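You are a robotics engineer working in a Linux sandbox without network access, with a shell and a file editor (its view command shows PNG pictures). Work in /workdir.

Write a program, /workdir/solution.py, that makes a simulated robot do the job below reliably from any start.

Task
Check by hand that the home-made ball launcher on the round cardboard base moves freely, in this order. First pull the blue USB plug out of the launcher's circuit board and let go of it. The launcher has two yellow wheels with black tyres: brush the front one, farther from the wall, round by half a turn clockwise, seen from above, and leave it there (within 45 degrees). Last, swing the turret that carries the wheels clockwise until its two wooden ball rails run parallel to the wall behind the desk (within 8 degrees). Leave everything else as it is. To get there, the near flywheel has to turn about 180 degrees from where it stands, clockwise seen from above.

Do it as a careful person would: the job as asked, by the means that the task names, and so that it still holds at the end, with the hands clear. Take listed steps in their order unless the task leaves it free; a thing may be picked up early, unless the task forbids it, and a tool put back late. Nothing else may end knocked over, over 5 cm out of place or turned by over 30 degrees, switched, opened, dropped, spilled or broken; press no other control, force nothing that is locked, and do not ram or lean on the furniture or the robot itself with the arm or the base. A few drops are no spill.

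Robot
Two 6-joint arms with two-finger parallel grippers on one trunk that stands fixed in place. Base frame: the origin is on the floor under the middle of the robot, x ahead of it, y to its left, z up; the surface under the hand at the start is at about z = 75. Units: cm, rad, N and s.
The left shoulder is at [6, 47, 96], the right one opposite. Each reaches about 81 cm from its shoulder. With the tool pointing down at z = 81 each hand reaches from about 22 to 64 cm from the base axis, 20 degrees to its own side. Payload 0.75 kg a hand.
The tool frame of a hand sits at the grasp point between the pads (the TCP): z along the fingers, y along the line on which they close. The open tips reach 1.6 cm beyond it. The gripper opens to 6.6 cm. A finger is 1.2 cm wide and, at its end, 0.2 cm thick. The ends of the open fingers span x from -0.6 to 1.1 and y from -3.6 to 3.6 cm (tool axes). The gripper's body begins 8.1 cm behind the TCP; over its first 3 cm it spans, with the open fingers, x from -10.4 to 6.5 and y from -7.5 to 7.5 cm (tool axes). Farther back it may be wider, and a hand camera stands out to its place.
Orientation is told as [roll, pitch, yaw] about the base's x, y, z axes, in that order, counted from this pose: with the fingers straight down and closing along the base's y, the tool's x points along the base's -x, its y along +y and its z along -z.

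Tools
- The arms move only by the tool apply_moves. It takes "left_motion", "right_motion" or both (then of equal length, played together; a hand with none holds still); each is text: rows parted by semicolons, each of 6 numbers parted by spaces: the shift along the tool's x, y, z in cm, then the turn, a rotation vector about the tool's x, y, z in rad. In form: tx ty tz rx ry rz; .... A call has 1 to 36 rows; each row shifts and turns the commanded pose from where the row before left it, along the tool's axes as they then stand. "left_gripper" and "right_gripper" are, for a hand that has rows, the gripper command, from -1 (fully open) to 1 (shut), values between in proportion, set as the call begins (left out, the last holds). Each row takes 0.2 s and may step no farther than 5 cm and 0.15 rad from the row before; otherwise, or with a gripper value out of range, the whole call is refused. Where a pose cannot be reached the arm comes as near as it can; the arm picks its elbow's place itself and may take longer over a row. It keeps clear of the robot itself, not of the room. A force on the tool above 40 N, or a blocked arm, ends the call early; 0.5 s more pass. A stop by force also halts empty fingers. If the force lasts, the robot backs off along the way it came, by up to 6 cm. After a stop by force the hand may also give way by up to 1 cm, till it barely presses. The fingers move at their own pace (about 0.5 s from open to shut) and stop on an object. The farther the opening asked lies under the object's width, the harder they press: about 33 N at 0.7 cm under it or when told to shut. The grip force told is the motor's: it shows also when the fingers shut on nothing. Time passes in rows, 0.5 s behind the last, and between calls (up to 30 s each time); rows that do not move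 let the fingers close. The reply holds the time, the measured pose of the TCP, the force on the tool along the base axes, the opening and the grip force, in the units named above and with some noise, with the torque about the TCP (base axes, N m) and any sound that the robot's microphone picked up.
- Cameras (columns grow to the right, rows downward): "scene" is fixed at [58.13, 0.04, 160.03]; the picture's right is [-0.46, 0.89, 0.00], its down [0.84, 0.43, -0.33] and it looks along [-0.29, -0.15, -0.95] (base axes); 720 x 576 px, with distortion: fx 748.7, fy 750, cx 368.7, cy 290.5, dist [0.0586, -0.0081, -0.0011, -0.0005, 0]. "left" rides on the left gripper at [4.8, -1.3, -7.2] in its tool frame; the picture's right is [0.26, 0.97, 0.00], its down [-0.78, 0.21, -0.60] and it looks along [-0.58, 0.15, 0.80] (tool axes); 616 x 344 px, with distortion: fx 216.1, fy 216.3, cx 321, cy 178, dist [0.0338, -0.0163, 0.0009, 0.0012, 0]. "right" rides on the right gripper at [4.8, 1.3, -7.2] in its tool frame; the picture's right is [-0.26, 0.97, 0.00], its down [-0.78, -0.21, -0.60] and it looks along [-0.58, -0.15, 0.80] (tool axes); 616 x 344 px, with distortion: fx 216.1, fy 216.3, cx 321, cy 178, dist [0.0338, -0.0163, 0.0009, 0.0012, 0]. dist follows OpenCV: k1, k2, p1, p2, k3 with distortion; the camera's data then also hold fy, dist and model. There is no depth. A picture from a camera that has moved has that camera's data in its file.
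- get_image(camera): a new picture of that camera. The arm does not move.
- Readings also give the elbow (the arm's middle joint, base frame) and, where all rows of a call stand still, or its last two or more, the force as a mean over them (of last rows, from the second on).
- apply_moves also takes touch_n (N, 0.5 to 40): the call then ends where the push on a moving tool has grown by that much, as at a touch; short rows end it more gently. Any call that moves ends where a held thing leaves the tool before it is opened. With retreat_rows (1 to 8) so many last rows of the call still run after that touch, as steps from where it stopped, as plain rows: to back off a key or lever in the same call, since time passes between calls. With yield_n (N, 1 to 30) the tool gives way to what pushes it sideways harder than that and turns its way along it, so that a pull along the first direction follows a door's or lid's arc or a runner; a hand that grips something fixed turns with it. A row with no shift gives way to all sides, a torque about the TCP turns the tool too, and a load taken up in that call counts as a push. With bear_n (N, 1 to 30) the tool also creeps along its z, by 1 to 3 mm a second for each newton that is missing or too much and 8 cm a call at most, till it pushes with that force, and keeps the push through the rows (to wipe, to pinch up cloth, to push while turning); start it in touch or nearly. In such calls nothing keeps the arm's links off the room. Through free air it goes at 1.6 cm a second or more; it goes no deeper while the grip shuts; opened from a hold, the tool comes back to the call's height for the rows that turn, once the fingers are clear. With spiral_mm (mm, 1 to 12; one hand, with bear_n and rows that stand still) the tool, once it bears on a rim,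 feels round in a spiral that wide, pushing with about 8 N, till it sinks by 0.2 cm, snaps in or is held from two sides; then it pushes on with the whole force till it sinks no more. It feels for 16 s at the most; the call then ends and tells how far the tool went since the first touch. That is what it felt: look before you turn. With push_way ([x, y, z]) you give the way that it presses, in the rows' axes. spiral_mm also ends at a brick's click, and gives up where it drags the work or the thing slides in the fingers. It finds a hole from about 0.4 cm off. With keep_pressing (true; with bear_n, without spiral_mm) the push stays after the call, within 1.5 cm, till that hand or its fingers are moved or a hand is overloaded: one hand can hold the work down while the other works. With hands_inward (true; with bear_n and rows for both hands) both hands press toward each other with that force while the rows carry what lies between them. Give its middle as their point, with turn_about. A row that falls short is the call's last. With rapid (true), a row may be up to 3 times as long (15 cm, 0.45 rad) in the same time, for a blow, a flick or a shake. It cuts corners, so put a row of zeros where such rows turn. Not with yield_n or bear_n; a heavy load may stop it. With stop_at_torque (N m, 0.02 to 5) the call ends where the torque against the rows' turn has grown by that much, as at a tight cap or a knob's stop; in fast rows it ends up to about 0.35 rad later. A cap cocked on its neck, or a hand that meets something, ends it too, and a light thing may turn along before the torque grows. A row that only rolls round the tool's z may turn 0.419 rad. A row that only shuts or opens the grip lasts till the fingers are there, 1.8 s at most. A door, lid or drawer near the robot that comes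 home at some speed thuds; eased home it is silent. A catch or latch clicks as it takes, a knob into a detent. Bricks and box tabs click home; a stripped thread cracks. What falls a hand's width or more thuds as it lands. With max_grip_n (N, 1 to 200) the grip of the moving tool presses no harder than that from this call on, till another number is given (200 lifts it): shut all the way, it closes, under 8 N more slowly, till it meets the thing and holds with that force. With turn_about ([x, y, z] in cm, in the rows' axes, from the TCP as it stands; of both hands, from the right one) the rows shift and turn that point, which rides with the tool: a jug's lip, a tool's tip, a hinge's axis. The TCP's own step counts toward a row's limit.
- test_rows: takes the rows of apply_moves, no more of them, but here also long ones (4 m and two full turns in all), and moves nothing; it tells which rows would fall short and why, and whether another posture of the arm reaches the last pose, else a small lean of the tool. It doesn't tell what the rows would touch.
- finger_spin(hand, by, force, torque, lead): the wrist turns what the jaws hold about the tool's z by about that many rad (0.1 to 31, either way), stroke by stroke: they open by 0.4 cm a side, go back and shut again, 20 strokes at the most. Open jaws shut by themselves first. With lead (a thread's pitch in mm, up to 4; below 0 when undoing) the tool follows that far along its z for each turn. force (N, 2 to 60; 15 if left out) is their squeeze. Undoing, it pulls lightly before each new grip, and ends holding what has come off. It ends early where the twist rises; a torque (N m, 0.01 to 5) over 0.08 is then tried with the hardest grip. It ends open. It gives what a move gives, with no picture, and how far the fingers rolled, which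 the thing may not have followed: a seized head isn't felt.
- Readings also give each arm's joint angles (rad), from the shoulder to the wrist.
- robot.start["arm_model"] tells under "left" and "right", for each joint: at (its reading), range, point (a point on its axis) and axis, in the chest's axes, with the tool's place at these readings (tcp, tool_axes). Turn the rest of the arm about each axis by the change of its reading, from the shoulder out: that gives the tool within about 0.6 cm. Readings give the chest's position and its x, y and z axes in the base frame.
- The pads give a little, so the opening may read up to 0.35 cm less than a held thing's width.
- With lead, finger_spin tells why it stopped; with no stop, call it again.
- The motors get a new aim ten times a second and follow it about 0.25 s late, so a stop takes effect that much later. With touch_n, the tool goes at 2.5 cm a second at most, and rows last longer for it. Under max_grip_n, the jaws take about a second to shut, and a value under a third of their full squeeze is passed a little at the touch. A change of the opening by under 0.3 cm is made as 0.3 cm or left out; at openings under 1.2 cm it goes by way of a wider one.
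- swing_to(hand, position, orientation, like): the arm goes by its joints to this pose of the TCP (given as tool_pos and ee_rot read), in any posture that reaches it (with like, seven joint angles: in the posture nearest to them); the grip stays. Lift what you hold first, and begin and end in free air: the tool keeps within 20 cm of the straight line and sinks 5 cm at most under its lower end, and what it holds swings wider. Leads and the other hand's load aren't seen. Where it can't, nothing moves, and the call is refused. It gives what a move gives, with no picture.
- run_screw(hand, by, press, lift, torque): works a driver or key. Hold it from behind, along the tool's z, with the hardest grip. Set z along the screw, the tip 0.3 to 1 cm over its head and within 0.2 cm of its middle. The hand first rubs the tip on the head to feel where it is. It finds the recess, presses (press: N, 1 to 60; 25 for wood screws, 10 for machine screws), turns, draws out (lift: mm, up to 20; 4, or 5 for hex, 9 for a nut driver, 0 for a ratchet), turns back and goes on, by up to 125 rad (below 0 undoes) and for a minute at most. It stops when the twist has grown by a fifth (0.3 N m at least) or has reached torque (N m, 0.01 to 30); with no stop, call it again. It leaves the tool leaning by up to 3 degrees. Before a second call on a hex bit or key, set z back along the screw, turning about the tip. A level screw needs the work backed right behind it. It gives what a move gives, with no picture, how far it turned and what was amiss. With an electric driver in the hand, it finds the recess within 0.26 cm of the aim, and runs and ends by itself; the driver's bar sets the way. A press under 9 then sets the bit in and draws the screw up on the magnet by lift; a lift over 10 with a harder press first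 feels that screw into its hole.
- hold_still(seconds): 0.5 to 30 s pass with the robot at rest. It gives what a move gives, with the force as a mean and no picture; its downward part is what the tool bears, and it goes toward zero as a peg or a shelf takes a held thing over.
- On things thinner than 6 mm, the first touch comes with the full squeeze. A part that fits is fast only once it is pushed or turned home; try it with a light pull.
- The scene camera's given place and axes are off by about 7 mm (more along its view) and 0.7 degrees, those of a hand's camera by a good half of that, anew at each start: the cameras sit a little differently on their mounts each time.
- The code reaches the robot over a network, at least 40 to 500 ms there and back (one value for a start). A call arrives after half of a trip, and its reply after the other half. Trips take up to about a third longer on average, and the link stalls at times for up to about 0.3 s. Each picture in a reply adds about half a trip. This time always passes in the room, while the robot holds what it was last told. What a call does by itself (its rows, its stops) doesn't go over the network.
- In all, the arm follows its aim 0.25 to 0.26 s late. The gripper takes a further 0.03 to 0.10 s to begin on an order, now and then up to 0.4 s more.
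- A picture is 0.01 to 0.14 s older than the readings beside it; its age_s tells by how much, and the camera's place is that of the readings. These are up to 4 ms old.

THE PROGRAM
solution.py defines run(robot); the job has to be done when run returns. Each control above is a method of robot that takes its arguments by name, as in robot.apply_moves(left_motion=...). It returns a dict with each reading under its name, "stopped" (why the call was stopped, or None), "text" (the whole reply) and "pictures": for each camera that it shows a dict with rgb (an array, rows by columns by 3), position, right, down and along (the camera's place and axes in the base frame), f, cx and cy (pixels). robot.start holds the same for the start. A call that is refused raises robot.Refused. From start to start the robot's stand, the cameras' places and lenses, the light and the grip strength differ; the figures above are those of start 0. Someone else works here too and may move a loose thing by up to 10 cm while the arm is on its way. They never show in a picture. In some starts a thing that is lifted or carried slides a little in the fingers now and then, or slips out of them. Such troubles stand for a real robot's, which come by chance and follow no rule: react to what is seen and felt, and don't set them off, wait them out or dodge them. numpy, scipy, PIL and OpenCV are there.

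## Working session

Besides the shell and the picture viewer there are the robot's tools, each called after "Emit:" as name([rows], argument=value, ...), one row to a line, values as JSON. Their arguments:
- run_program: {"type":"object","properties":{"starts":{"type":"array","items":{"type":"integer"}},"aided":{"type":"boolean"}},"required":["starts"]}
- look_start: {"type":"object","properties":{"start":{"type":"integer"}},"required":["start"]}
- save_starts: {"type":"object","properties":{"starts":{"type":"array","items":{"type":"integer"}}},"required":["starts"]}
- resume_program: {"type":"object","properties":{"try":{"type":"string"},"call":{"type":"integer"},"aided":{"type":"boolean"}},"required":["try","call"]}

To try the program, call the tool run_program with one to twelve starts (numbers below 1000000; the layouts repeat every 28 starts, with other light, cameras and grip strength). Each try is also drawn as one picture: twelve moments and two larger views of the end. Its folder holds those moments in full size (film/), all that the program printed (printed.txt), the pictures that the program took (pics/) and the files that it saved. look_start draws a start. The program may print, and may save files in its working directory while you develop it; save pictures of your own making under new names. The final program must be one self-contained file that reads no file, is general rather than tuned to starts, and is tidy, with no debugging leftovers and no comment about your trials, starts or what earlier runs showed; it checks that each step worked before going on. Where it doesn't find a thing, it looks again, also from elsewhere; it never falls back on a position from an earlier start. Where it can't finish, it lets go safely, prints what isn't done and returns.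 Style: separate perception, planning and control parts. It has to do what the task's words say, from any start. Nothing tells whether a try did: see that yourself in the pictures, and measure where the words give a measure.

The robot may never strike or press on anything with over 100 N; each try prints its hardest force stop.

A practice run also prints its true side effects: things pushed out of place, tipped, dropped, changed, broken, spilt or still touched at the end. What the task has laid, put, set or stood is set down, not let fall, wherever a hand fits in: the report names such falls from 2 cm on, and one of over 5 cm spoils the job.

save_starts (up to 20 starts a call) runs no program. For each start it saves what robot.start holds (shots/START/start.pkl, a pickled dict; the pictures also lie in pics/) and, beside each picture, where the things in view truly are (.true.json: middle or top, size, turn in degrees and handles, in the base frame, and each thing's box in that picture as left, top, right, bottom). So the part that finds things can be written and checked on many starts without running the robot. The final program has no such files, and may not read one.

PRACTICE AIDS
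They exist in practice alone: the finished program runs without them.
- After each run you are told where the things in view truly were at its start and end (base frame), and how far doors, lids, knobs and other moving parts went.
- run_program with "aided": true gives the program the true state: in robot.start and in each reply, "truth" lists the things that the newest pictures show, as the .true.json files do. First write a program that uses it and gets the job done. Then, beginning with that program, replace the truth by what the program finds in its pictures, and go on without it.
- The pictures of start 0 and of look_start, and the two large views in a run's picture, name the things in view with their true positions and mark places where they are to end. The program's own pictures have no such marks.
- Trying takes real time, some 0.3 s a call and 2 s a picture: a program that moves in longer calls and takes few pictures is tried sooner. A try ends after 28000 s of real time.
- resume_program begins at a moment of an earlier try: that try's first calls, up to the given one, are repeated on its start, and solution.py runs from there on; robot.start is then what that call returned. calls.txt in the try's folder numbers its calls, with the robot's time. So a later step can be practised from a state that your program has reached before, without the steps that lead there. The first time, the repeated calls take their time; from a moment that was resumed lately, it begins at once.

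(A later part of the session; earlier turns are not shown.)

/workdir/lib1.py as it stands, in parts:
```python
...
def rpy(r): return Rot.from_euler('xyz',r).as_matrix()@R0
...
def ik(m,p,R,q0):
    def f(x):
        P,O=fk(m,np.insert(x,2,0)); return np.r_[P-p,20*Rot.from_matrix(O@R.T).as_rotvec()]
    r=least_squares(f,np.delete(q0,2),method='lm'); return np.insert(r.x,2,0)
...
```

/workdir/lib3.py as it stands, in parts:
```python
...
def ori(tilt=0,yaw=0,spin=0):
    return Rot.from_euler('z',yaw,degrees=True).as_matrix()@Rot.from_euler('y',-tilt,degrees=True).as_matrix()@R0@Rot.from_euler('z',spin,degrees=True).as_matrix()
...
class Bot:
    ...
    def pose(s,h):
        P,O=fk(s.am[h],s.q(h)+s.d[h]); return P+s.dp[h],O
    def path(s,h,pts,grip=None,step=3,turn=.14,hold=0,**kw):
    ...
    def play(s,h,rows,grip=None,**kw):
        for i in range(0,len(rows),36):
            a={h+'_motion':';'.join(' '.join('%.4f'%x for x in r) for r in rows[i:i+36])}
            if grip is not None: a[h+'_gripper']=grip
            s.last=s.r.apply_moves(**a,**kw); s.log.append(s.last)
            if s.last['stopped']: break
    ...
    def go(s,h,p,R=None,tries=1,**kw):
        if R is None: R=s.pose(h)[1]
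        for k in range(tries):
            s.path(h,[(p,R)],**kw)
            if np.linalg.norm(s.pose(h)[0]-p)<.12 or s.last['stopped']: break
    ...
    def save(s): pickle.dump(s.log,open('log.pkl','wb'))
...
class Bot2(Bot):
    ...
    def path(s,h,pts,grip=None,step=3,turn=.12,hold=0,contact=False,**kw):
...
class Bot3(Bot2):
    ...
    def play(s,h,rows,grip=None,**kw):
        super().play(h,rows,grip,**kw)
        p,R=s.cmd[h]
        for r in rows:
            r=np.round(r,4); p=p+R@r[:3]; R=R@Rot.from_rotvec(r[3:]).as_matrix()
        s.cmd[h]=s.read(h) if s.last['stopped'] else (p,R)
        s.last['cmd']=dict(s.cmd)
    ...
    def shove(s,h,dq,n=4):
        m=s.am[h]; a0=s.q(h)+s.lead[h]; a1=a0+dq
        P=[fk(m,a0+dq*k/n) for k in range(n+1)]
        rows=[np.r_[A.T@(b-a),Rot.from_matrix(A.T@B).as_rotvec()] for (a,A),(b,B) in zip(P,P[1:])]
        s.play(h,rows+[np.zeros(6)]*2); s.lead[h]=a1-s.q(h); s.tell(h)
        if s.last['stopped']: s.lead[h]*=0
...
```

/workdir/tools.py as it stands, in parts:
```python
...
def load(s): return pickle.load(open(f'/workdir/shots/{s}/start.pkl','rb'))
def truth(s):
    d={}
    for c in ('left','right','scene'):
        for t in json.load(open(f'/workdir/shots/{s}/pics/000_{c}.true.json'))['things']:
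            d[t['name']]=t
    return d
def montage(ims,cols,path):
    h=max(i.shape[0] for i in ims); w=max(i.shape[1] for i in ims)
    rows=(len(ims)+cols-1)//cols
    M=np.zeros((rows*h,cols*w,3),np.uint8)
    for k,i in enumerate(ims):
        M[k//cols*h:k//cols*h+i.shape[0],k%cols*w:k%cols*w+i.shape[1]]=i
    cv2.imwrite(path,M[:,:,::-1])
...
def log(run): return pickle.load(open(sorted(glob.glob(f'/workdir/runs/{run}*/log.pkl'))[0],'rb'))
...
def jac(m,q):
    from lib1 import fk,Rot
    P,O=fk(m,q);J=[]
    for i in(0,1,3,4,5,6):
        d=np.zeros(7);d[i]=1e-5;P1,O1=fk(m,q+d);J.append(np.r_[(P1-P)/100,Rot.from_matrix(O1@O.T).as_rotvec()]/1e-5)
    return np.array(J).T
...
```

View /workdir/v/a.png

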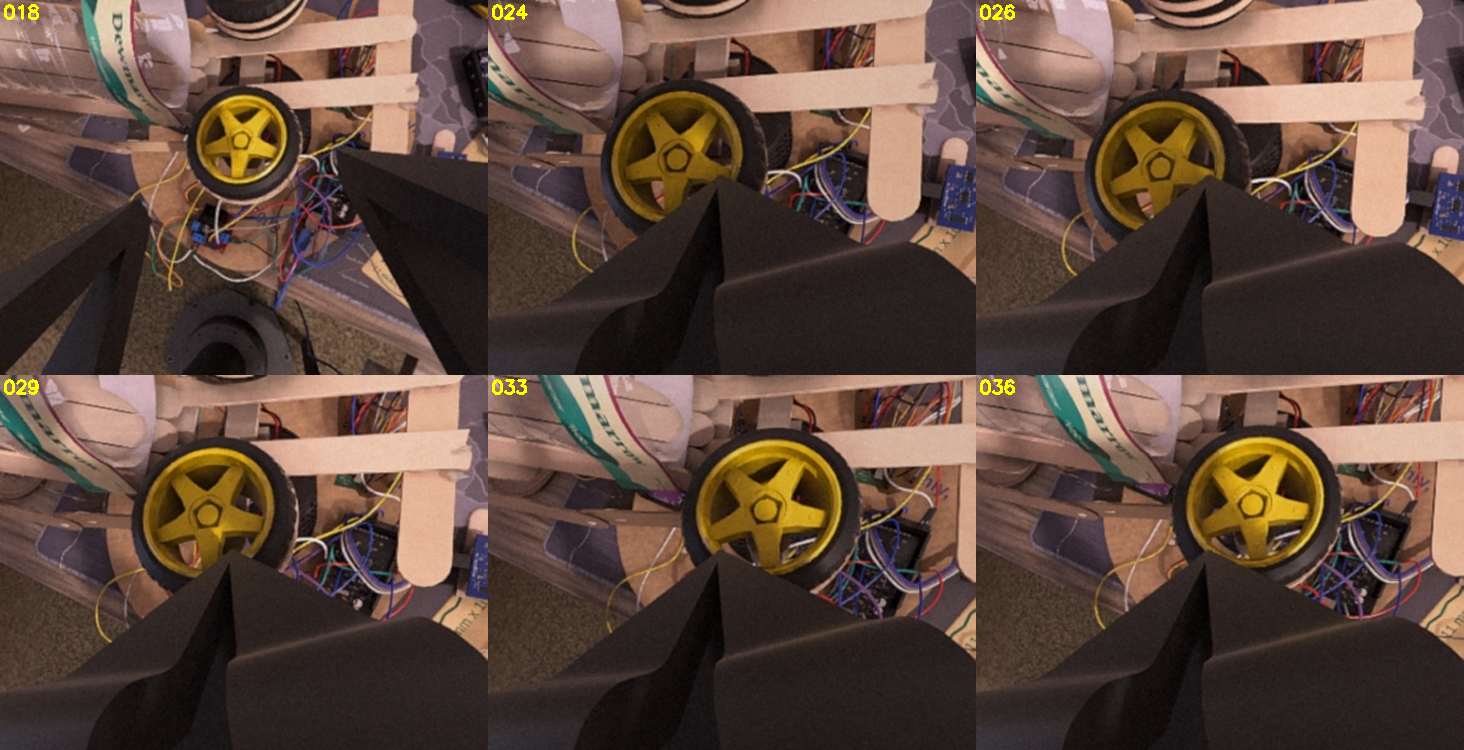

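View /workdir/v/b.png

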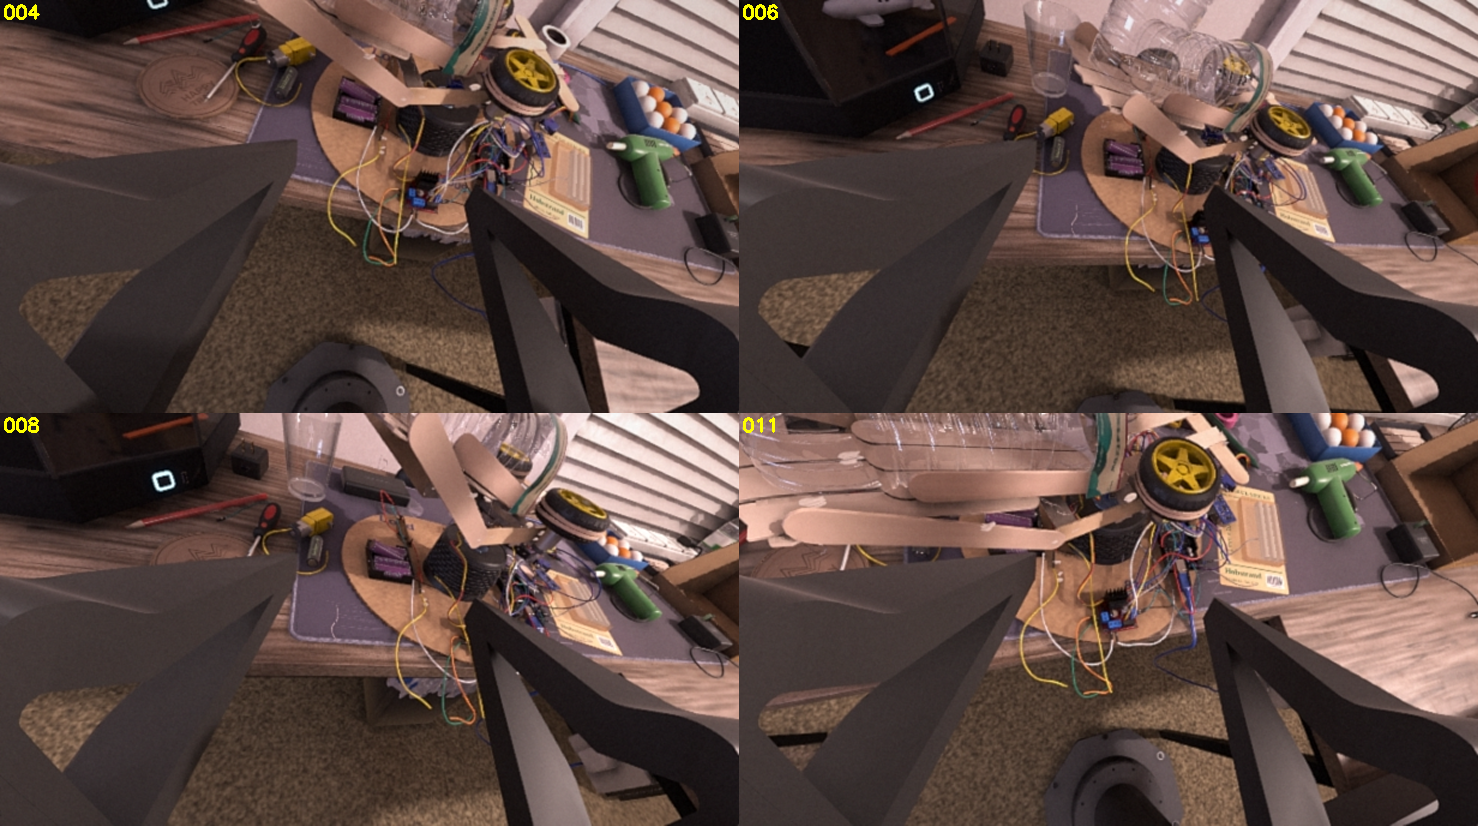

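```bash
cd /workdir && sed -n 66,90p runs/006*/solution.py; sed -n 7,45p runs/006*/printed.txt | sed "s/('usb plug[^)]*))//; s/('ball.*//" | cut -c1-140
```

```text
    b.pic('left');b.pic('scene')
    b.go('left',[30,20,92],ori(55,0,180))
    b.path('right',[([36,-14,99],ori(30)),([36,-12,97],ori(50,0,-90)),([38,-8,97],ori(50,20,-180))],grip=-1)
    O=ori(45,35,-180)
    tip=O@np.array([-.6,0,1.6])
    W=np.array([48.1,.1,91.3]);r=2.6
    at=lambda a,h=0:W+[r*np.cos(np.radians(a)),r*np.sin(np.radians(a)),h]-tip
    b.go('right',W+[0,0,4]-tip,O,tries=2)
    b.pic('right')
    b.go('right',at(290,1.5),O,tries=2,grip=1)
    b.pic('right')
    for k in range(8):
        b.by('right',[0,0,-.3])
    b.pic('right');b.pic('scene')
    for a in range(290,110,-30):
        rows=[np.r_[b.read('right')[1].T@(at(x-10)-at(x)),0,0,0] for x in(a,a-10,a-20)]
        b.play('right',rows);b.tell('right',at(a-30),O)
        b.pic('right')
    b.by('right',[0,0,4],4)
    b.grip('right',-1)
    b.pic('right')
    b.go('right',[36,-12,98],O)
    b.save()
   pic scene [, ('near flywheel', [48.1, 0.1, 90.0], -0.0), ('launcher turret', [49.3, 12.1, 97.4], 20.0), 
t11.8 l at [30.33 19.75 91.16] err [ 0.33 -0.25 -0.84] [ 0.7  0.3 -0.2] F [4.6, -11.1, -6.6] w 0.0 25.3  
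t18.5 r at [37.77 -8.42 96.84] err [-0.23 -0.42 -0.16] [-0.4 -0.3 -0.4] F [-7.4, -9.5, -1.4] w 6.59 0.1  
t20.1 r at [47.48 -0.02 97.08] err [-0.04  0.28  0.22] [0.4 0.2 0.4] F [-13.6, -15.0, -2.8] w 6.59 0.1  
t21.0 r at [47.8  -0.12 97.22] err [0.28 0.19 0.36] [ 0.3 -0.2 -0.1] F [-4.7, -7.0, 2.1] w 6.59 0.0  
   pic right [, ('near flywheel', [48.1, 0.1, 90.0], -0.0), ('launcher turret', [49.3, 12.1, 97.4], 20.0), 
t22.2 r at [48.32 -2.6  93.18] err [-0.09  0.15 -1.18] [-1.   0.5 -0. ] F [9.8, 11.2, 1.3] w 0.0 25.6  
t23.1 r at [48.45 -2.88 93.1 ] err [ 0.04 -0.13 -1.25] [-0.8  1.   0. ] F [13.0, 15.5, -3.7] w 0.0 25.6  
   pic right [, ('near flywheel', [48.1, 0.1, 90.0], -0.0), ('launcher turret', [49.3, 12.1, 97.4], 20.0), 
t24.2 r at [48.44 -2.88 93.19] err   F [13.1, 15.3, -1.8] w 0.0 26.0  
t25.0 r at [48.45 -2.85 93.16] err   F [12.7, 13.8, -0.5] w 0.0 25.7  
t25.9 r at [48.47 -2.82 93.12] err   F [11.0, 12.6, 1.1] w 0.0 26.4  
t26.7 r at [48.48 -2.76 93.12] err   F [9.1, 10.8, 0.8] w 0.0 25.8  
t27.6 r at [48.47 -2.74 93.06] err   F [7.7, 9.0, 2.3] w 0.0 25.8  
t28.4 r at [48.4  -2.79 92.87] err   F [7.0, 9.2, 3.3] w 0.0 25.9  
t29.2 r at [48.47 -2.74 92.95] err   F [5.9, 7.7, 3.8] w 0.0 25.9  
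t30.1 r at [48.51 -2.67 93.01] err   F [4.9, 5.5, 4.7] w 0.0 25.7  
   pic right [, ('near flywheel', [48.1, 0.1, 90.0], -0.0), ('launcher turret', [49.3, 12.1, 97.4], 20.0), 
   pic scene [, ('near flywheel', [48.1, 0.1, 90.0], -0.0), ('launcher turret', [49.3, 12.1, 97.4], 20.0), 
t31.8 r at [47.57 -2.97 92.57] err [ 0.5  -0.1  -0.28] [ 0.7 -0.3  0.3] F [12.3, 13.4, 3.8] w 0.0 25.6  
   pic right [, ('near flywheel', [48.1, 0.1, 90.0], -18.8), ('launcher turret', [49.3, 12.1, 97.4], 20.0), 
t33.2 r at [46.34 -2.41 92.46] err [ 0.49 -0.11 -0.39] [ 0.8 -0.3  0.3] F [11.0, 12.1, 1.3] w 0.0 25.8  
   pic right [, ('near flywheel', [48.0, 0.3, 90.0], -42.4), ('launcher turret', [49.7, 12.3, 97.4], 17.9), 
t34.7 r at [45.24 -1.55 92.58] err [ 0.16 -0.35 -0.28] [ 0.9 -0.4  0.4] F [-3.2, -8.6, -1.2] w 0.0 25.4  
   pic right [, ('near flywheel', [48.0, 0.3, 90.0], -69.3), ('launcher turret', [49.7, 12.3, 97.4], 17.6), 
t36.2 r at [45.05 -0.23 93.03] err [ 0.09 -0.37  0.18] [ 1.1 -0.7  0.3] F [-10.4, -16.0, 0.1] w 0.0 25.6  
   pic right [, ('near flywheel', [48.0, 0.3, 90.0], -70.7), ('launcher turret', [49.7, 12.3, 97.4], 17.6), 
t37.6 r at [45.66  0.91 93.06] err [ 0.13 -0.46  0.2 ] [ 1.2 -0.7 -0.1] F [-10.8, -17.6, 0.2] w 0.0 26.3  
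   pic right [, ('near flywheel', [48.0, 0.3, 90.0], -70.7), ('launcher turret', [49.7, 12.3, 97.4], 17.6), 
t39.1 r at [46.5   1.95 93.03] err [-0.13 -0.19  0.17] [ 1.1 -0.6  0. ] F [-12.4, -16.7, -0.8] w 0.0 25.5  
   pic right [, ('near flywheel', [48.0, 0.3, 90.0], -70.7), ('launcher turret', [49.7, 12.3, 97.4], 17.6), 
t40.7 r at [46.58  1.79 94.23] err   F [-1.0, -0.9, -9.3] w 0.0 25.8  
t42.4 r at [46.6   1.82 94.45] err   F [-1.8, 0.2, -9.2] w 6.59 0.1  
   pic right [, ('near flywheel', [48.0, 0.3, 90.0], -70.7), ('launcher turret', [49.7, 12.3, 97.4], 17.6), 
t44.5 r at [ 36.27 -12.05  98.98] err [ 0.27 -0.05  0.98] [ 1.2 -1.2 -0.8] F [9.0, 11.9, 0.2] w 6.59 0.0  
```

```bash
cd /workdir && python - <<'E'
from tools import *
from lib1 import ik
am=load(0)['arm_model']['right']
np.set_printoptions(precision=1,suppress=True,linewidth=170)
prev=None
for r in log('012'):
    if 'cmd' in r:
        q=np.array(r['right_joint angles'])
        if r['time']>27: print(r['time'],'dq',np.round(np.delete(q-prev,2)*1e3),'lead',np.round(np.delete(ik(am,*r['cmd']['right'],q)-q,2)*1e3),'tau',jac(am,q).T@np.r_[r['right_ft_force'],r['right_wrist_torque']])
        prev=q
print(np.round(jac(am,q)[:3]*100))
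E
```

```text
27.2 dq [  632.   179.   420. -1067.  -618. -1794.] lead [  1.   4.  11.   6. -11.  -6.] tau [-0.3 -2.  -1.8 -0.8  0.3 -0. ]
29.8 dq [ -285.    82.  -305.   698.  -471. -1257.] lead [ -4.  11.  -8.  18. -15.  -8.] tau [-0.1  0.7  4.9  0.3  3.  -0. ]
31.6 dq [-2.  4. -7. 11. -3. -1.] lead [ -2.   7.  -1.   7. -12.  -7.] tau [-0.5  0.4  4.6  0.2  2.4 -0. ]
33.1 dq [-49.  99. -19. -14. -93. -30.] lead [ -4.   6.  -2.   6. -14.   1.] tau [-0.6 -0.1  4.7  0.2  2.9  0. ]
34.4 dq [ -1.  16.  16. -31. -31.  52.] lead [ -5.   7.  14.   3. -14.   3.] tau [ 0.2 -3.7 -3.2 -0.1 -0.9  0. ]
36.0 dq [ -4.   3.   8. -49. -33.  47.] lead [-2. 22. 20. 13. -8. -0.] tau [ 0.8 -7.1 -5.7 -0.3 -1.7 -0. ]
37.9 dq [ 28. -17.  30. -60.  -4.  79.] lead [  3. -10.  12.  19.   9.  -8.] tau [ 0.8 -2.3 -5.7 -0.3 -2.6 -0. ]
39.8 dq [ 32.  12. -17. -49.  23.  68.] lead [  0.  22.  -2.  38.   6. -29.] tau [-1.2 -3.9  1.2 -0.1  1.1 -0. ]
41.7 dq [ 17.  28. -51.  27.  29. -16.] lead [  4.  22.   0.  19.   4. -13.] tau [-0.7 -3.   1.6 -0.1  1.2 -0.1]
43.6 dq [  2. -10. -23.  89.  56. -94.] lead [  2. -38.  -5.   3.   1.   0.] tau [-0.4  5.5  4.1  0.3  1.  -0. ]
45.3 dq [ -75.  -49.   39.   75.  -38. -115.] lead [ -6. -32.   9.  11. -12. -10.] tau [ 1.2  1.4 -4.1 -0.1 -2.3 -0. ]
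46.8 dq [ -2.  10.  17. -35. -32.  40.] lead [ -5.  11.   8.   9. -12.  -9.] tau [ 0.5 -4.1 -3.5 -0.1 -1.   0. ]
49.1 dq [ -2.  21.  12. -35. -34.  33.] lead [-2. 20.  9.  6. -7. -1.] tau [ 0.2 -4.5 -2.3 -0.1 -0.3  0. ]
51.0 dq [ 30. -12.  21. -66.   1.  86.] lead [  1. -17.  11.  17.   5. -15.] tau [ 0.8 -1.2 -5.2 -0.2 -2.8  0. ]
53.2 dq [ 31.  12. -17. -44.  23.  61.] lead [ -1.  16.  -3.  31.   2. -29.] tau [-1.3 -2.1  2.5  0.   1.6 -0. ]
55.2 dq [ 19.  28. -51.  21.  30. -14.] lead [  1.  16.  -1.  18.  -0. -14.] tau [-1.1 -1.4  3.3  0.1  1.9 -0. ]
57.3 dq [  0. -17. -24.  75.  55. -86.] lead [  0. -38.  -6.  15.  -3.  -9.] tau [-0.7  4.9  2.9  0.2  0.6  0. ]
58.7 dq [ -22. -142.   63.   85.   46.  -96.] lead [ -9. -32.  13.  19.  -6. -17.] tau [ 1.7  1.3 -4.  -0.  -3.  -0. ]
[[-43.   1. -15.  -8.  -4.  -0.]
 [ 38.   2. -19.   5. -15.   0.]
 [  0. -57. -42.  -3. -12.  -0.]]
```

```bash
cd /workdir && mkdir -p src && cat > src/vis0.py <<'E'
import cv2, numpy as np
from scipy.optimize import least_squares
from scipy.ndimage import map_coordinates
RIM_RADIUS=2.65
class View:
    def __init__(self,picture):
        self.rgb=picture['rgb']
        self.origin=np.array(picture['position'],float)
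        self.axes=np.array([picture['right'],picture['down'],picture['along']],float).T
        self.matrix=np.array([[picture['f'],0,picture['cx']],[0,picture.get('fy',picture['f']),picture['cy']],[0,0,1.]])
        self.dist=np.array(picture.get('dist',np.zeros(5)),float)
    def rays(self,pixels):
        xy=cv2.undistortPoints(np.asarray(pixels,float).reshape(-1,1,2),self.matrix,self.dist)[:,0]
        return np.c_[xy,np.ones(len(xy))]
    def pixels(self,local):
        local=np.asarray(local,float); x,y=np.moveaxis(local[...,:2]/np.maximum(local[...,2:],1e-3),-1,0)
        k1,k2,p1,p2,k3=self.dist; r2=np.minimum(x*x+y*y,3.5); gain=1+r2*(k1+r2*(k2+r2*k3))
        u=x*gain+2*p1*x*y+p2*(r2+2*x*x); v=y*gain+p1*(r2+2*y*y)+2*p2*x*y
        return np.stack([u,v],-1)*np.diag(self.matrix)[:2]+self.matrix[:2,2]
    def project(self,points): return self.pixels((np.asarray(points,float)-self.origin)@self.axes)
    def on_plane(self,pixels,z):
        d=self.rays(pixels)@self.axes.T
        return self.origin+d*((z-self.origin[2])/np.minimum(d[:,2],-1e-3))[:,None]
    def sample(self,image,points):
        px=self.project(points)
        return map_coordinates(image,[px[...,1],px[...,0]],order=1,cval=np.nan)
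def yellow_layers(rgb):
    r,g,b=np.moveaxis(cv2.GaussianBlur(rgb.astype(np.float32),(0,0),.7),-1,0)
    strength=np.minimum(r,g)-b
    return strength,(strength>.42*np.maximum(r,g)+6)&(g>.62*r)&(g<1.15*r)
def ring(centre,radii,n=72):
    a=np.arange(n)*2*np.pi/n
    return np.asarray(centre)+np.multiply.outer(radii,np.c_[np.cos(a),np.sin(a),0*a])
def best_circle(xy,rng):
    a,b,c=xy[rng.integers(len(xy),size=(3,300))]
    A=np.stack([b-a,c-a],1); ok=abs(np.linalg.det(A))>1e-9
    if not ok.any(): return None
    rhs=.5*np.stack([(b*b-a*a).sum(1),(c*c-a*a).sum(1)],1)
    centres=np.linalg.solve(A[ok],rhs[ok,:,None])[...,0]; radii=np.linalg.norm(a[ok]-centres,axis=1)
    off=np.linalg.norm(xy-centres[:,None],axis=2)/radii[:,None]-1
    size=np.ptp(xy,axis=0).max()
    score=((abs(off)<.05).sum(1)-.3*(off>.1).sum(1))*(radii<.8*size)
    k=score.argmax(); return centres[k],radii[k]
def trace_rim(view,strength,yellow,centre):
    radii=np.linspace(.75,1.25,51)*RIM_RADIUS
    for _ in range(2):
        pts=ring(centre,radii)
        s=np.nan_to_num(view.sample(strength,pts),nan=-1e3); y=np.nan_to_num(view.sample(yellow,pts))
        edge=[]
        for k in range(s.shape[1]):
            inside=np.nonzero(y[:,k]>.5)[0]
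            if len(inside)<3 or inside[-1]>46 or s[:,k].min()<-500: continue
            lo=max(inside[-1]-18,0); top=lo+s[lo:inside[-1]+1,k].argmax(); half=(s[top,k]+s[top:,k].min())/2
            j=top+np.argmax(s[top:,k]<half)
            if j==top: continue
            w=(s[j-1,k]-half)/(s[j-1,k]-s[j,k]); edge.append(pts[j-1,k]*(1-w)+pts[j,k]*w)
        if len(edge)<25: return None
        edge=np.array(edge)
        miss=lambda p:np.linalg.norm(edge[:,:2]-p[:2],axis=1)-p[2]
        fit=least_squares(miss,[*centre[:2],RIM_RADIUS],loss='cauchy',f_scale=.05).x
        edge=edge[abs(miss(fit))<.17]
        centre=view.origin+(np.r_[fit[:2],centre[2]]-view.origin)*RIM_RADIUS/fit[2]
    return (centre,view.project(edge)) if len(edge)>=30 else None
def find_rims(view):
    strength,yellow=yellow_layers(view.rgb); rng=np.random.default_rng(0); rims=[]
    grey=view.rgb.mean(2)
    mask=cv2.morphologyEx(yellow.astype(np.uint8),cv2.MORPH_CLOSE,np.ones((3,3),np.uint8)); yellow=yellow.astype(np.float32)
    for contour in cv2.findContours(mask,cv2.RETR_EXTERNAL,cv2.CHAIN_APPROX_NONE)[0]:
        if cv2.contourArea(cv2.convexHull(contour))<250: continue
        d=view.rays(contour)@view.axes.T
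        if (d[:,2]>-.15*np.linalg.norm(d,axis=1)).any(): continue
        circle=best_circle(d[:,:2]/-d[:,2:],rng)
        if circle is None: continue
        found=trace_rim(view,strength,yellow,view.origin+np.r_[circle[0],-1]*RIM_RADIUS/circle[1])
        if found is None: continue
        centre,edge=found
        tyre=np.nanmedian(view.sample(grey,ring(centre,[2.95]))); face=np.nanpercentile(view.sample(grey,ring(centre,[.5,1.5,2.45])),70)
        fill=np.nanmean(view.sample(yellow,ring(centre,[.3,.8,2.45])))
        if tyre<.75*face and fill>.4: rims.append((centre,edge))
    return rims
E
python - <<'E'
import sys; sys.path.insert(0,'src')
from vis0 import *
from tools import *
np.set_printoptions(precision=2,suppress=True,linewidth=170)
for run in('006','012'):
  last=None
  for r in log(run):
    if 'time' in r: last=r
    for c,p in (r.get('pictures') or {}).items():
        if c!='right': continue
        v=View(p); print(run,last['time'],'z',last['right_tool_pos'][2],[(c,round(v.origin[2]-c[2],2),len(e)) for c,e in find_rims(v)])
for s in range(28):
    v=View(load(s)['pictures']['scene']); T=np.array(truth(s)['near flywheel']['centre'])
    print(s,[(np.round(c-T,1).tolist(),len(e)) for c,e in find_rims(v)],end=' | ' if s%2==0 else '\n')
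E
```

```text
006 21.0 z 97.16 [(array([47.67, -0.64, 91.22]), np.float64(14.3), 72), (array([58.2 ,  2.39, 91.34]), np.float64(14.18), 44)]
006 23.1 z 93.23 [(array([48.19, -1.03, 92.09]), np.float64(9.53), 39)]
006 30.1 z 93.05 [(array([48.26, -1.04, 92.01]), np.float64(9.33), 39)]
006 31.8 z 92.6 [(array([48.44, -0.77, 91.56]), np.float64(9.36), 45)]
006 33.2 z 92.53 [(array([48.26, -1.04, 91.82]), np.float64(9.07), 51)]
006 34.7 z 92.51 [(array([48.24, -0.99, 91.42]), np.float64(9.44), 61)]
006 36.2 z 92.86 [(array([48.11, -1.05, 91.27]), np.float64(9.97), 54)]
006 37.6 z 92.95 [(array([47.96, -1.03, 91.24]), np.float64(10.06), 46)]
006 39.1 z 92.99 [(array([47.85, -1.  , 91.16]), np.float64(10.14), 40)]
006 42.4 z 94.37 [(array([47.76, -0.76, 91.  ]), np.float64(11.82), 56)]
012 27.2 z 94.55 [(array([48.82, -1.46, 89.26]), np.float64(13.54), 58), (array([56.77, -0.4 , 90.62]), np.float64(12.18), 32)]
012 29.8 z 97.44 [(array([48.  , -0.63, 91.06]), np.float64(14.82), 67)]
012 31.6 z 97.52 [(array([48.  , -0.65, 91.1 ]), np.float64(14.85), 59)]
012 34.4 z 92.56 [(array([48.43, -0.94, 91.66]), np.float64(9.31), 50)]
012 36.0 z 92.51 [(array([48.4 , -0.63, 91.58]), np.float64(9.3), 46)]
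012 37.9 z 92.5 [(array([48.47, -0.81, 91.41]), np.float64(9.44), 50)]
012 39.8 z 92.43 [(array([48.3 , -1.07, 91.27]), np.float64(9.5), 62)]
012 41.7 z 92.41 [(array([48.19, -1.12, 91.16]), np.float64(9.6), 57)]
012 43.6 z 93.07 [(array([48.17, -0.94, 91.07]), np.float64(10.42), 66)]
012 46.8 z 93.77 [(array([48.26, -0.54, 91.6 ]), np.float64(10.52), 47)]
012 49.1 z 92.54 [(array([48.35, -0.34, 91.54]), np.float64(9.35), 48)]
012 51.0 z 92.53 [(array([48.43, -0.44, 91.32]), np.float64(9.54), 50)]
012 53.2 z 92.44 [(array([48.27, -0.78, 91.24]), np.float64(9.56), 65)]
012 55.2 z 92.44 [(array([48.07, -0.87, 91.24]), np.float64(9.58), 55)]
012 57.3 z 93.62 [(array([47.95, -0.67, 91.18]), np.float64(10.9), 59)]
012 58.7 z 98.39 [(array([47.67, -0.14, 91.32]), np.float64(15.45), 57)]
0 [([9.5, 4.5, -2.3], 38), ([-0.8, 0.7, -2.4], 53)] | 1 [([9.7, 3.4, -3.3], 67), ([-0.7, -0.5, -3.1], 59)]
2 [([2.4, -1.0, -3.4], 68), ([12.7, 2.7, -3.1], 67)] | 3 [([3.3, -0.6, -1.0], 52), ([13.6, 3.1, -0.4], 64)]
4 [([9.9, 2.6, -1.1], 30), ([-0.6, -1.1, -1.5], 50)] | 5 [([10.1, 5.0, -2.7], 63), ([-0.4, 1.3, -2.6], 64)]
6 [([2.1, -0.0, -1.8], 64), ([12.4, 3.8, -1.5], 52)] | 7 [([2.1, -0.3, -1.5], 62), ([12.1, 3.6, -0.9], 63)]
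8 [([9.6, 2.8, -3.4], 66), ([-0.7, -0.9, -3.2], 51)] | 9 [([-0.8, -0.2, -2.5], 64)]
10 [([10.6, 3.6, -1.5], 57), ([0.2, -0.2, -1.8], 52)] | 11 [([12.0, 2.3, -3.1], 72), ([1.6, -1.5, -3.1], 70)]
12 [([10.9, 4.3, -1.0], 44), ([0.4, 0.4, -0.7], 60)] | 13 [([8.3, 4.2, -4.4], 39), ([-2.2, 0.4, -3.5], 63)]
14 [([11.6, 3.1, -2.9], 67), ([1.2, -0.6, -3.1], 62)] | 15 [([9.5, 4.7, -2.5], 62), ([-0.9, 0.8, -2.6], 57)]
16 [([10.1, 4.7, -2.5], 63), ([-0.3, 1.0, -2.8], 70)] | 17 [([0.5, 1.0, -3.0], 63)]
18 [([2.7, 1.0, -1.1], 66), ([12.8, 4.6, -0.4], 63)] | 19 [([0.7, 0.4, -1.3], 67), ([11.2, 4.2, -1.2], 66)]
20 [([1.9, -1.0, -0.6], 71), ([12.2, 2.8, -0.2], 71)] | 21 [([1.6, -0.5, -2.1], 58), ([11.9, 3.3, -1.5], 67)]
22 [([1.5, 0.0, -2.6], 60), ([11.8, 3.8, -2.3], 60)] | 23 [([9.6, 5.1, -1.5], 59), ([-0.8, 1.3, -1.7], 69)]
24 [([10.5, 5.7, -4.0], 59), ([-0.0, 1.9, -4.1], 55)] | 25 [([1.3, 0.3, -1.8], 66), ([11.7, 3.9, -1.5], 67)]
26 [([1.2, -0.1, -1.7], 69)] | 27 [([1.8, 0.5, -1.5], 65), ([12.1, 4.2, -1.0], 67)]
```

```bash
cd /workdir && sed -i 's/^RIM_RADIUS=2.65/RIM_RADIUS=2.53/' src/vis0.py && cat lib3.py > solution.py && cat >> solution.py <<'E'
def run(robot):
  b=Bot3(robot)
  def st(tag):
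    r=robot.get_image(camera='right'); b.log.append(r); T={t['name']:t for t in r['truth']}
    print('==',tag,T['near flywheel']['now'],T['launcher turret']['now'],T['near flywheel']['centre'],'| z',b.pose('right')[0][2].round(2),b.last['right_ft_force']); return np.r_[T['near flywheel']['centre'][:2],91.2]
  try:
    b.tell=lambda *a:None
    b.go('left',[28,22,104],ori(0))
    b.path('right',[([36,-14,99],ori(30)),([36,-12,97],ori(50,0,-90)),([36,-10,96],ori(55,0,-180))],grip=1)
    O=ori(45,35,-180)
    b.go('right',[44,-3,98],O);c=st('start')
    def at(a,h,r=2.6): a=np.radians(a); return c+[r*np.cos(a),r*np.sin(a),h]-O@[0,0,1.6]
    down=(O.T@[0,0,-1]).tolist()
    for depth,bear in((.5,0),(1.0,0),(1.6,0),(0,2),(0,5)):
        b.go('right',at(255,2),O,step=1.5)
        b.go('right',at(255,-depth),O,step=.3,contact=True)
        kw=dict(bear_n=bear,push_way=down) if bear else {}
        if bear: b.play('right',[np.zeros(6)]*3,**kw)
        st('down %s %s'%(depth,bear))
        b.path('right',[(at(255-d,-depth),O) for d in np.arange(7.5,61,7.5)],contact=True,**kw)
        st('  stroke')
        b.go('right',b.pose('right')[0]+[0,0,2.5],O,step=.5)
        c=st('  up')
  finally:
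    b.save()
E
```

```text
(no output)
```

Emit:
run_program(starts=[0], aided=true)

```text
start 0: the program ran to its end; ended at 65 s after 42 calls; force stops 0; side effects: none; picture: runs/013_start0/film.png
truly, at the start (base frame, cm): usb plug middle [45.3, -5.9, 76.7], turned -90.0 degrees; near flywheel middle [48.1, 0.1, 90.0], turned to -0.0 degrees (shut 0.0, open 360.0); launcher turret middle [49.3, 12.1, 97.4], turned to 20.0 degrees (shut 0.0, open 30.0); jumper wire middle [46.5, -5.7, 83.3]; jumper wire middle [47.0, -6.9, 83.2]; jumper wire middle [47.9, -0.2, 81.0]; jumper wire middle [37.3, 7.7, 74.6]; jumper wire middle [42.9, 6.5, 76.6]; hot glue stick middle [51.8, -23.9, 76.3], turned -16.0 degrees; hot glue stick middle [52.1, -22.7, 76.3], turned -16.0 degrees; jumper wire middle [37.0, 8.6, 74.1]; hot glue stick middle [52.4, -21.5, 76.3], turned -16.0 degrees; far flywheel middle [58.0, 3.6, 90.2], turned to -0.0 degrees (shut 0.0, open 360.0); jumper wire middle [42.5, 10.1, 75.9]; jumper wire middle [49.6, -16.1, 76.2]; jumper wire middle [45.2, -14.2, 75.5]
truly, at the end (base frame, cm): usb plug middle [45.3, -5.9, 76.7], turned -90.0 degrees; near flywheel middle [47.9, 0.8, 90.0], turned to 4.2 degrees (shut 0.0, open 360.0); launcher turret middle [50.3, 12.6, 97.4], turned to 13.9 degrees (shut 0.0, open 30.0); jumper wire middle [46.1, -5.3, 83.3]; jumper wire middle [46.7, -6.6, 83.0]; jumper wire middle [47.9, -0.2, 81.0]; far flywheel middle [58.1, 3.3, 90.2], turned to 0.1 degrees (shut 0.0, open 360.0); jumper wire middle [44.2, -5.0, 77.6]; jumper wire middle [43.6, -1.9, 75.8]; jumper wire middle [43.4, -4.9, 76.3]; jumper wire middle [42.9, 6.5, 76.6]; ball launcher middle [55.0, 3.8, 79.9], turned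 -92.0 degrees; sensor lead middle [52.9, -8.6, 77.9]; sensor lead middle [53.2, -8.6, 78.0]; sensor lead middle [53.4, -8.6, 78.0]; sensor lead middle [53.6, -8.6, 78.0]
truly, parts that move: near flywheel turns from 0 (shut) to 360 (open) degrees: -0 at the start, -0 to 14.6 on the way, 4.2 at the end; launcher turret turns from 0 (shut) to 30 (open) degrees: 20 at the start, 13.9 to 20 on the way, 13.9 at the end; far flywheel turns from 0 (shut) to 360 (open) degrees: -0 at the start, -0 to 0.1 on the way, 0.1 at the end
== start -0.0 20.0 [48.1, 0.1, 90.0] | z 97.35 [-11.1, -13.4, -0.9]
== down 0.5 0 8.3 17.5 [48.0, 0.3, 90.0] | z 92.31 [5.3, 8.2, 11.0]
==   stroke 8.3 17.5 [48.0, 0.3, 90.0] | z 92.34 [-8.0, -13.6, 4.8]
==   up 8.3 17.5 [48.0, 0.3, 90.0] | z 93.83 [-0.4, -0.8, -9.9]
== down 1.0 0 10.9 16.7 [48.0, 0.4, 90.0] | z 92.38 [1.2, 3.1, 8.6]
==   stroke 10.9 16.7 [48.0, 0.4, 90.0] | z 92.31 [-7.9, -15.4, 4.5]
==   up 10.9 16.7 [48.0, 0.4, 90.0] | z 94.75 [0.0, -1.8, -8.8]
== down 1.6 0 14.6 15.9 [47.9, 0.5, 90.0] | z 92.23 [3.0, 5.6, 11.5]
==   stroke 14.6 15.9 [47.9, 0.5, 90.0] | z 92.38 [-8.1, -13.1, 6.8]
==   up 14.6 15.9 [47.9, 0.5, 90.0] | z 94.85 [-0.3, -1.0, -9.2]
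== down 0 2 14.6 15.9 [47.9, 0.5, 90.0] | z 92.6 [1.7, 3.5, 6.5]
==   stroke 3.2 14.5 [47.9, 0.7, 90.0] | z 92.36 [-7.9, -14.3, 4.0]
==   up 3.3 14.5 [47.9, 0.7, 90.0] | z 93.41 [-1.3, -1.0, -10.0]
== down 0 5 5.1 13.9 [47.9, 0.8, 90.0] | z 92.29 [1.1, 3.3, 8.4]
==   stroke 4.1 13.9 [47.9, 0.8, 90.0] | z 92.27 [-6.2, -10.9, 8.6]
==   up 4.2 13.9 [47.9, 0.8, 90.0] | z 92.76 [-0.7, -1.5, -9.5]
```

```bash
cd /workdir && cat lib3.py > solution.py && cat >> solution.py <<'E'
def run(robot):
  b=Bot3(robot)
  def st(tag):
    r=robot.get_image(camera='right'); b.log.append(r); T={t['name']:t for t in r['truth']}; c=np.r_[T['near flywheel']['centre'][:2],91.2]
    p,R=b.pose('right'); d=p+R@[0,0,1.6]-c
    print('==',tag,T['near flywheel']['now'],T['launcher turret']['now'],'| r %.2f az %.0f h %.2f'%(np.hypot(*d[:2]),np.degrees(np.arctan2(d[1],d[0]))%360,d[2]),b.last['right_ft_force']); return c
  try:
    b.tell=lambda *a:None
    b.go('left',[28,22,104],ori(0))
    b.path('right',[([36,-14,99],ori(30)),([36,-12,97],ori(50,0,-90)),([36,-10,96],ori(55,0,-180))],grip=1)
    O=ori(45,35,-180)
    b.go('right',[44,-3,98],O);c=st('start')
    def at(a,h,r=2.6): a=np.radians(a); return c+[r*np.cos(a),r*np.sin(a),h]-O@[0,0,1.6]
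    for r in (1.2,2.0,2.9):
        b.go('right',at(235,2,r),O,step=1.5)
        b.go('right',at(235,1,r),O,step=.3)
        for k in range(8):
            z=b.pose('right')[0][2]
            b.shove('right',np.array([0,.006,0,0,0,0,0]),1)
            if z-b.pose('right')[0][2]<.08 and z<92.8: break
        st('down %s %d'%(r,k))
        for k in range(3):
            b.shove('right',np.array([.012,0,0,0,0,0,0]),2)
            st('  stroke')
        b.go('right',b.pose('right')[0]+[0,0,2.5],O,step=.5)
        c=st('  up')
  finally:
    b.save()
E
```

```text
(no output)
```

Emit:
run_program(starts=[0], aided=true)

```text
start 0: the program ran to its end; ended at 57 s after 48 calls; force stops 0; side effects: none; picture: runs/014_start0/film.png
truly, at the start (base frame, cm): usb plug middle [45.3, -5.9, 76.7], turned -90.0 degrees; near flywheel middle [48.1, 0.1, 90.0], turned to -0.0 degrees (shut 0.0, open 360.0); launcher turret middle [49.3, 12.1, 97.4], turned to 20.0 degrees (shut 0.0, open 30.0); jumper wire middle [46.5, -5.7, 83.3]; jumper wire middle [47.0, -6.9, 83.2]; jumper wire middle [47.9, -0.2, 81.0]; jumper wire middle [37.3, 7.7, 74.6]; jumper wire middle [42.9, 6.5, 76.6]; hot glue stick middle [51.8, -23.9, 76.3], turned -16.0 degrees; hot glue stick middle [52.1, -22.7, 76.3], turned -16.0 degrees; jumper wire middle [37.0, 8.6, 74.1]; hot glue stick middle [52.4, -21.5, 76.3], turned -16.0 degrees; far flywheel middle [58.0, 3.6, 90.2], turned to -0.0 degrees (shut 0.0, open 360.0); jumper wire middle [42.5, 10.1, 75.9]; jumper wire middle [49.6, -16.1, 76.2]; jumper wire middle [45.2, -14.2, 75.5]
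truly, at the end (base frame, cm): usb plug middle [45.3, -5.8, 76.7], turned -90.0 degrees; near flywheel middle [47.9, 0.6, 90.0], turned to -42.7 degrees (shut 0.0, open 360.0); launcher turret middle [50.1, 12.5, 97.4], turned to 15.5 degrees (shut 0.0, open 30.0); jumper wire middle [46.2, -5.4, 83.3]; jumper wire middle [46.8, -6.6, 83.0]; jumper wire middle [47.9, -0.2, 81.0]; far flywheel middle [58.0, 3.4, 90.2], turned to 0.3 degrees (shut 0.0, open 360.0); jumper wire middle [44.2, -5.0, 77.6]; jumper wire middle [43.4, -4.9, 76.3]; jumper wire middle [43.7, -1.8, 75.8]; jumper wire middle [42.9, 6.6, 76.6]; sensor lead middle [52.9, -8.5, 77.9]; sensor lead middle [53.1, -8.6, 78.0]; sensor lead middle [53.3, -8.6, 78.0]; sensor lead middle [53.5, -8.6, 78.0]; ball launcher middle [54.9, 3.8, 79.9], turned -92.0 degrees
truly, parts that move: near flywheel turns from 0 (shut) to 360 (open) degrees: -0 at the start, -42.7 to 0.7 on the way, -42.7 at the end; launcher turret turns from 0 (shut) to 30 (open) degrees: 20 at the start, 15.5 to 20 on the way, 15.5 at the end; far flywheel turns from 0 (shut) to 360 (open) degrees: -0 at the start, -0 to 0.3 on the way, 0.3 at the end
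== start -0.0 20.0 | r 4.01 az 217 h 5.22 [-10.3, -13.6, -1.1]
== down 1.2 1 0.7 20.0 | r 1.19 az 244 h 0.07 [-3.0, -3.1, 7.4]
==   stroke -4.7 19.3 | r 1.11 az 232 h 0.09 [0.5, 0.0, 6.2]
==   stroke -12.1 18.2 | r 1.19 az 219 h 0.01 [-2.0, -4.6, 5.7]
==   stroke -16.7 16.6 | r 1.44 az 204 h 0.03 [-1.7, -6.7, 4.5]
==   up -17.6 16.5 | r 1.48 az 204 h 1.45 [0.4, -1.5, -10.2]
== down 2.0 4 -15.8 16.1 | r 1.99 az 242 h 0.02 [-1.6, -1.3, 7.9]
==   stroke -24.9 16.0 | r 1.93 az 231 h 0.04 [-2.6, -7.2, 5.3]
==   stroke -34.0 15.7 | r 1.94 az 215 h 0.05 [-1.3, -4.6, 5.7]
==   stroke -41.8 15.5 | r 2.09 az 201 h 0.11 [1.6, -2.3, 6.3]
==   up -42.7 15.5 | r 2.13 az 199 h 2.29 [1.4, -1.6, -9.5]
== down 2.9 2 -42.7 15.5 | r 3.01 az 236 h 0.27 [2.4, 2.3, 5.8]
==   stroke -42.7 15.5 | r 3.12 az 223 h 0.01 [-4.0, -7.8, 2.1]
==   stroke -42.7 15.5 | r 3.29 az 210 h -0.06 [-5.5, -9.5, 1.2]
==   stroke -42.7 15.5 | r 3.48 az 200 h -0.01 [-1.6, -2.6, 4.4]
==   up -42.7 15.5 | r 3.48 az 202 h 1.99 [0.4, -1.8, -8.6]
```

```bash
cd /workdir && python - <<'E'
import sys; sys.path.insert(0,'src')
from vis0 import *
from tools import *
from lib1 import rpy
ims=[]
L=log('012')
last=None;P=[]
for r in L:
    if 'time' in r: last=r
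    for c,p in (r.get('pictures') or {}).items(): P.append((c,p,last))
for c,p,r in (P[0],P[5]):
    v=View(p);R=rpy(r[c+'_ee_rot']);t=np.array(r[c+'_tool_pos'])
    im=(255*(p['rgb']/255.)**.6).astype(np.uint8); k=3;x0,y0=130 if c=='left' else 170,90
    im=cv2.resize(im[y0:300,x0:x0+330],None,fx=k,fy=k,interpolation=cv2.INTER_CUBIC)
    for s in(-1,1):
        for x,col in((-.6,(255,0,0)),(0,(0,255,0)),(.6,(0,255,255))):
            for z in(1.6,0,-2):
                u=(v.project(t+R@[x,s*3.3,z])-[x0,y0]+.5)*k; cv2.circle(im,tuple(u.astype(int)),3,col,-1)
    ims.append(im)
montage(ims,1,'v/a.png')
E
```

```text
(no output)
```

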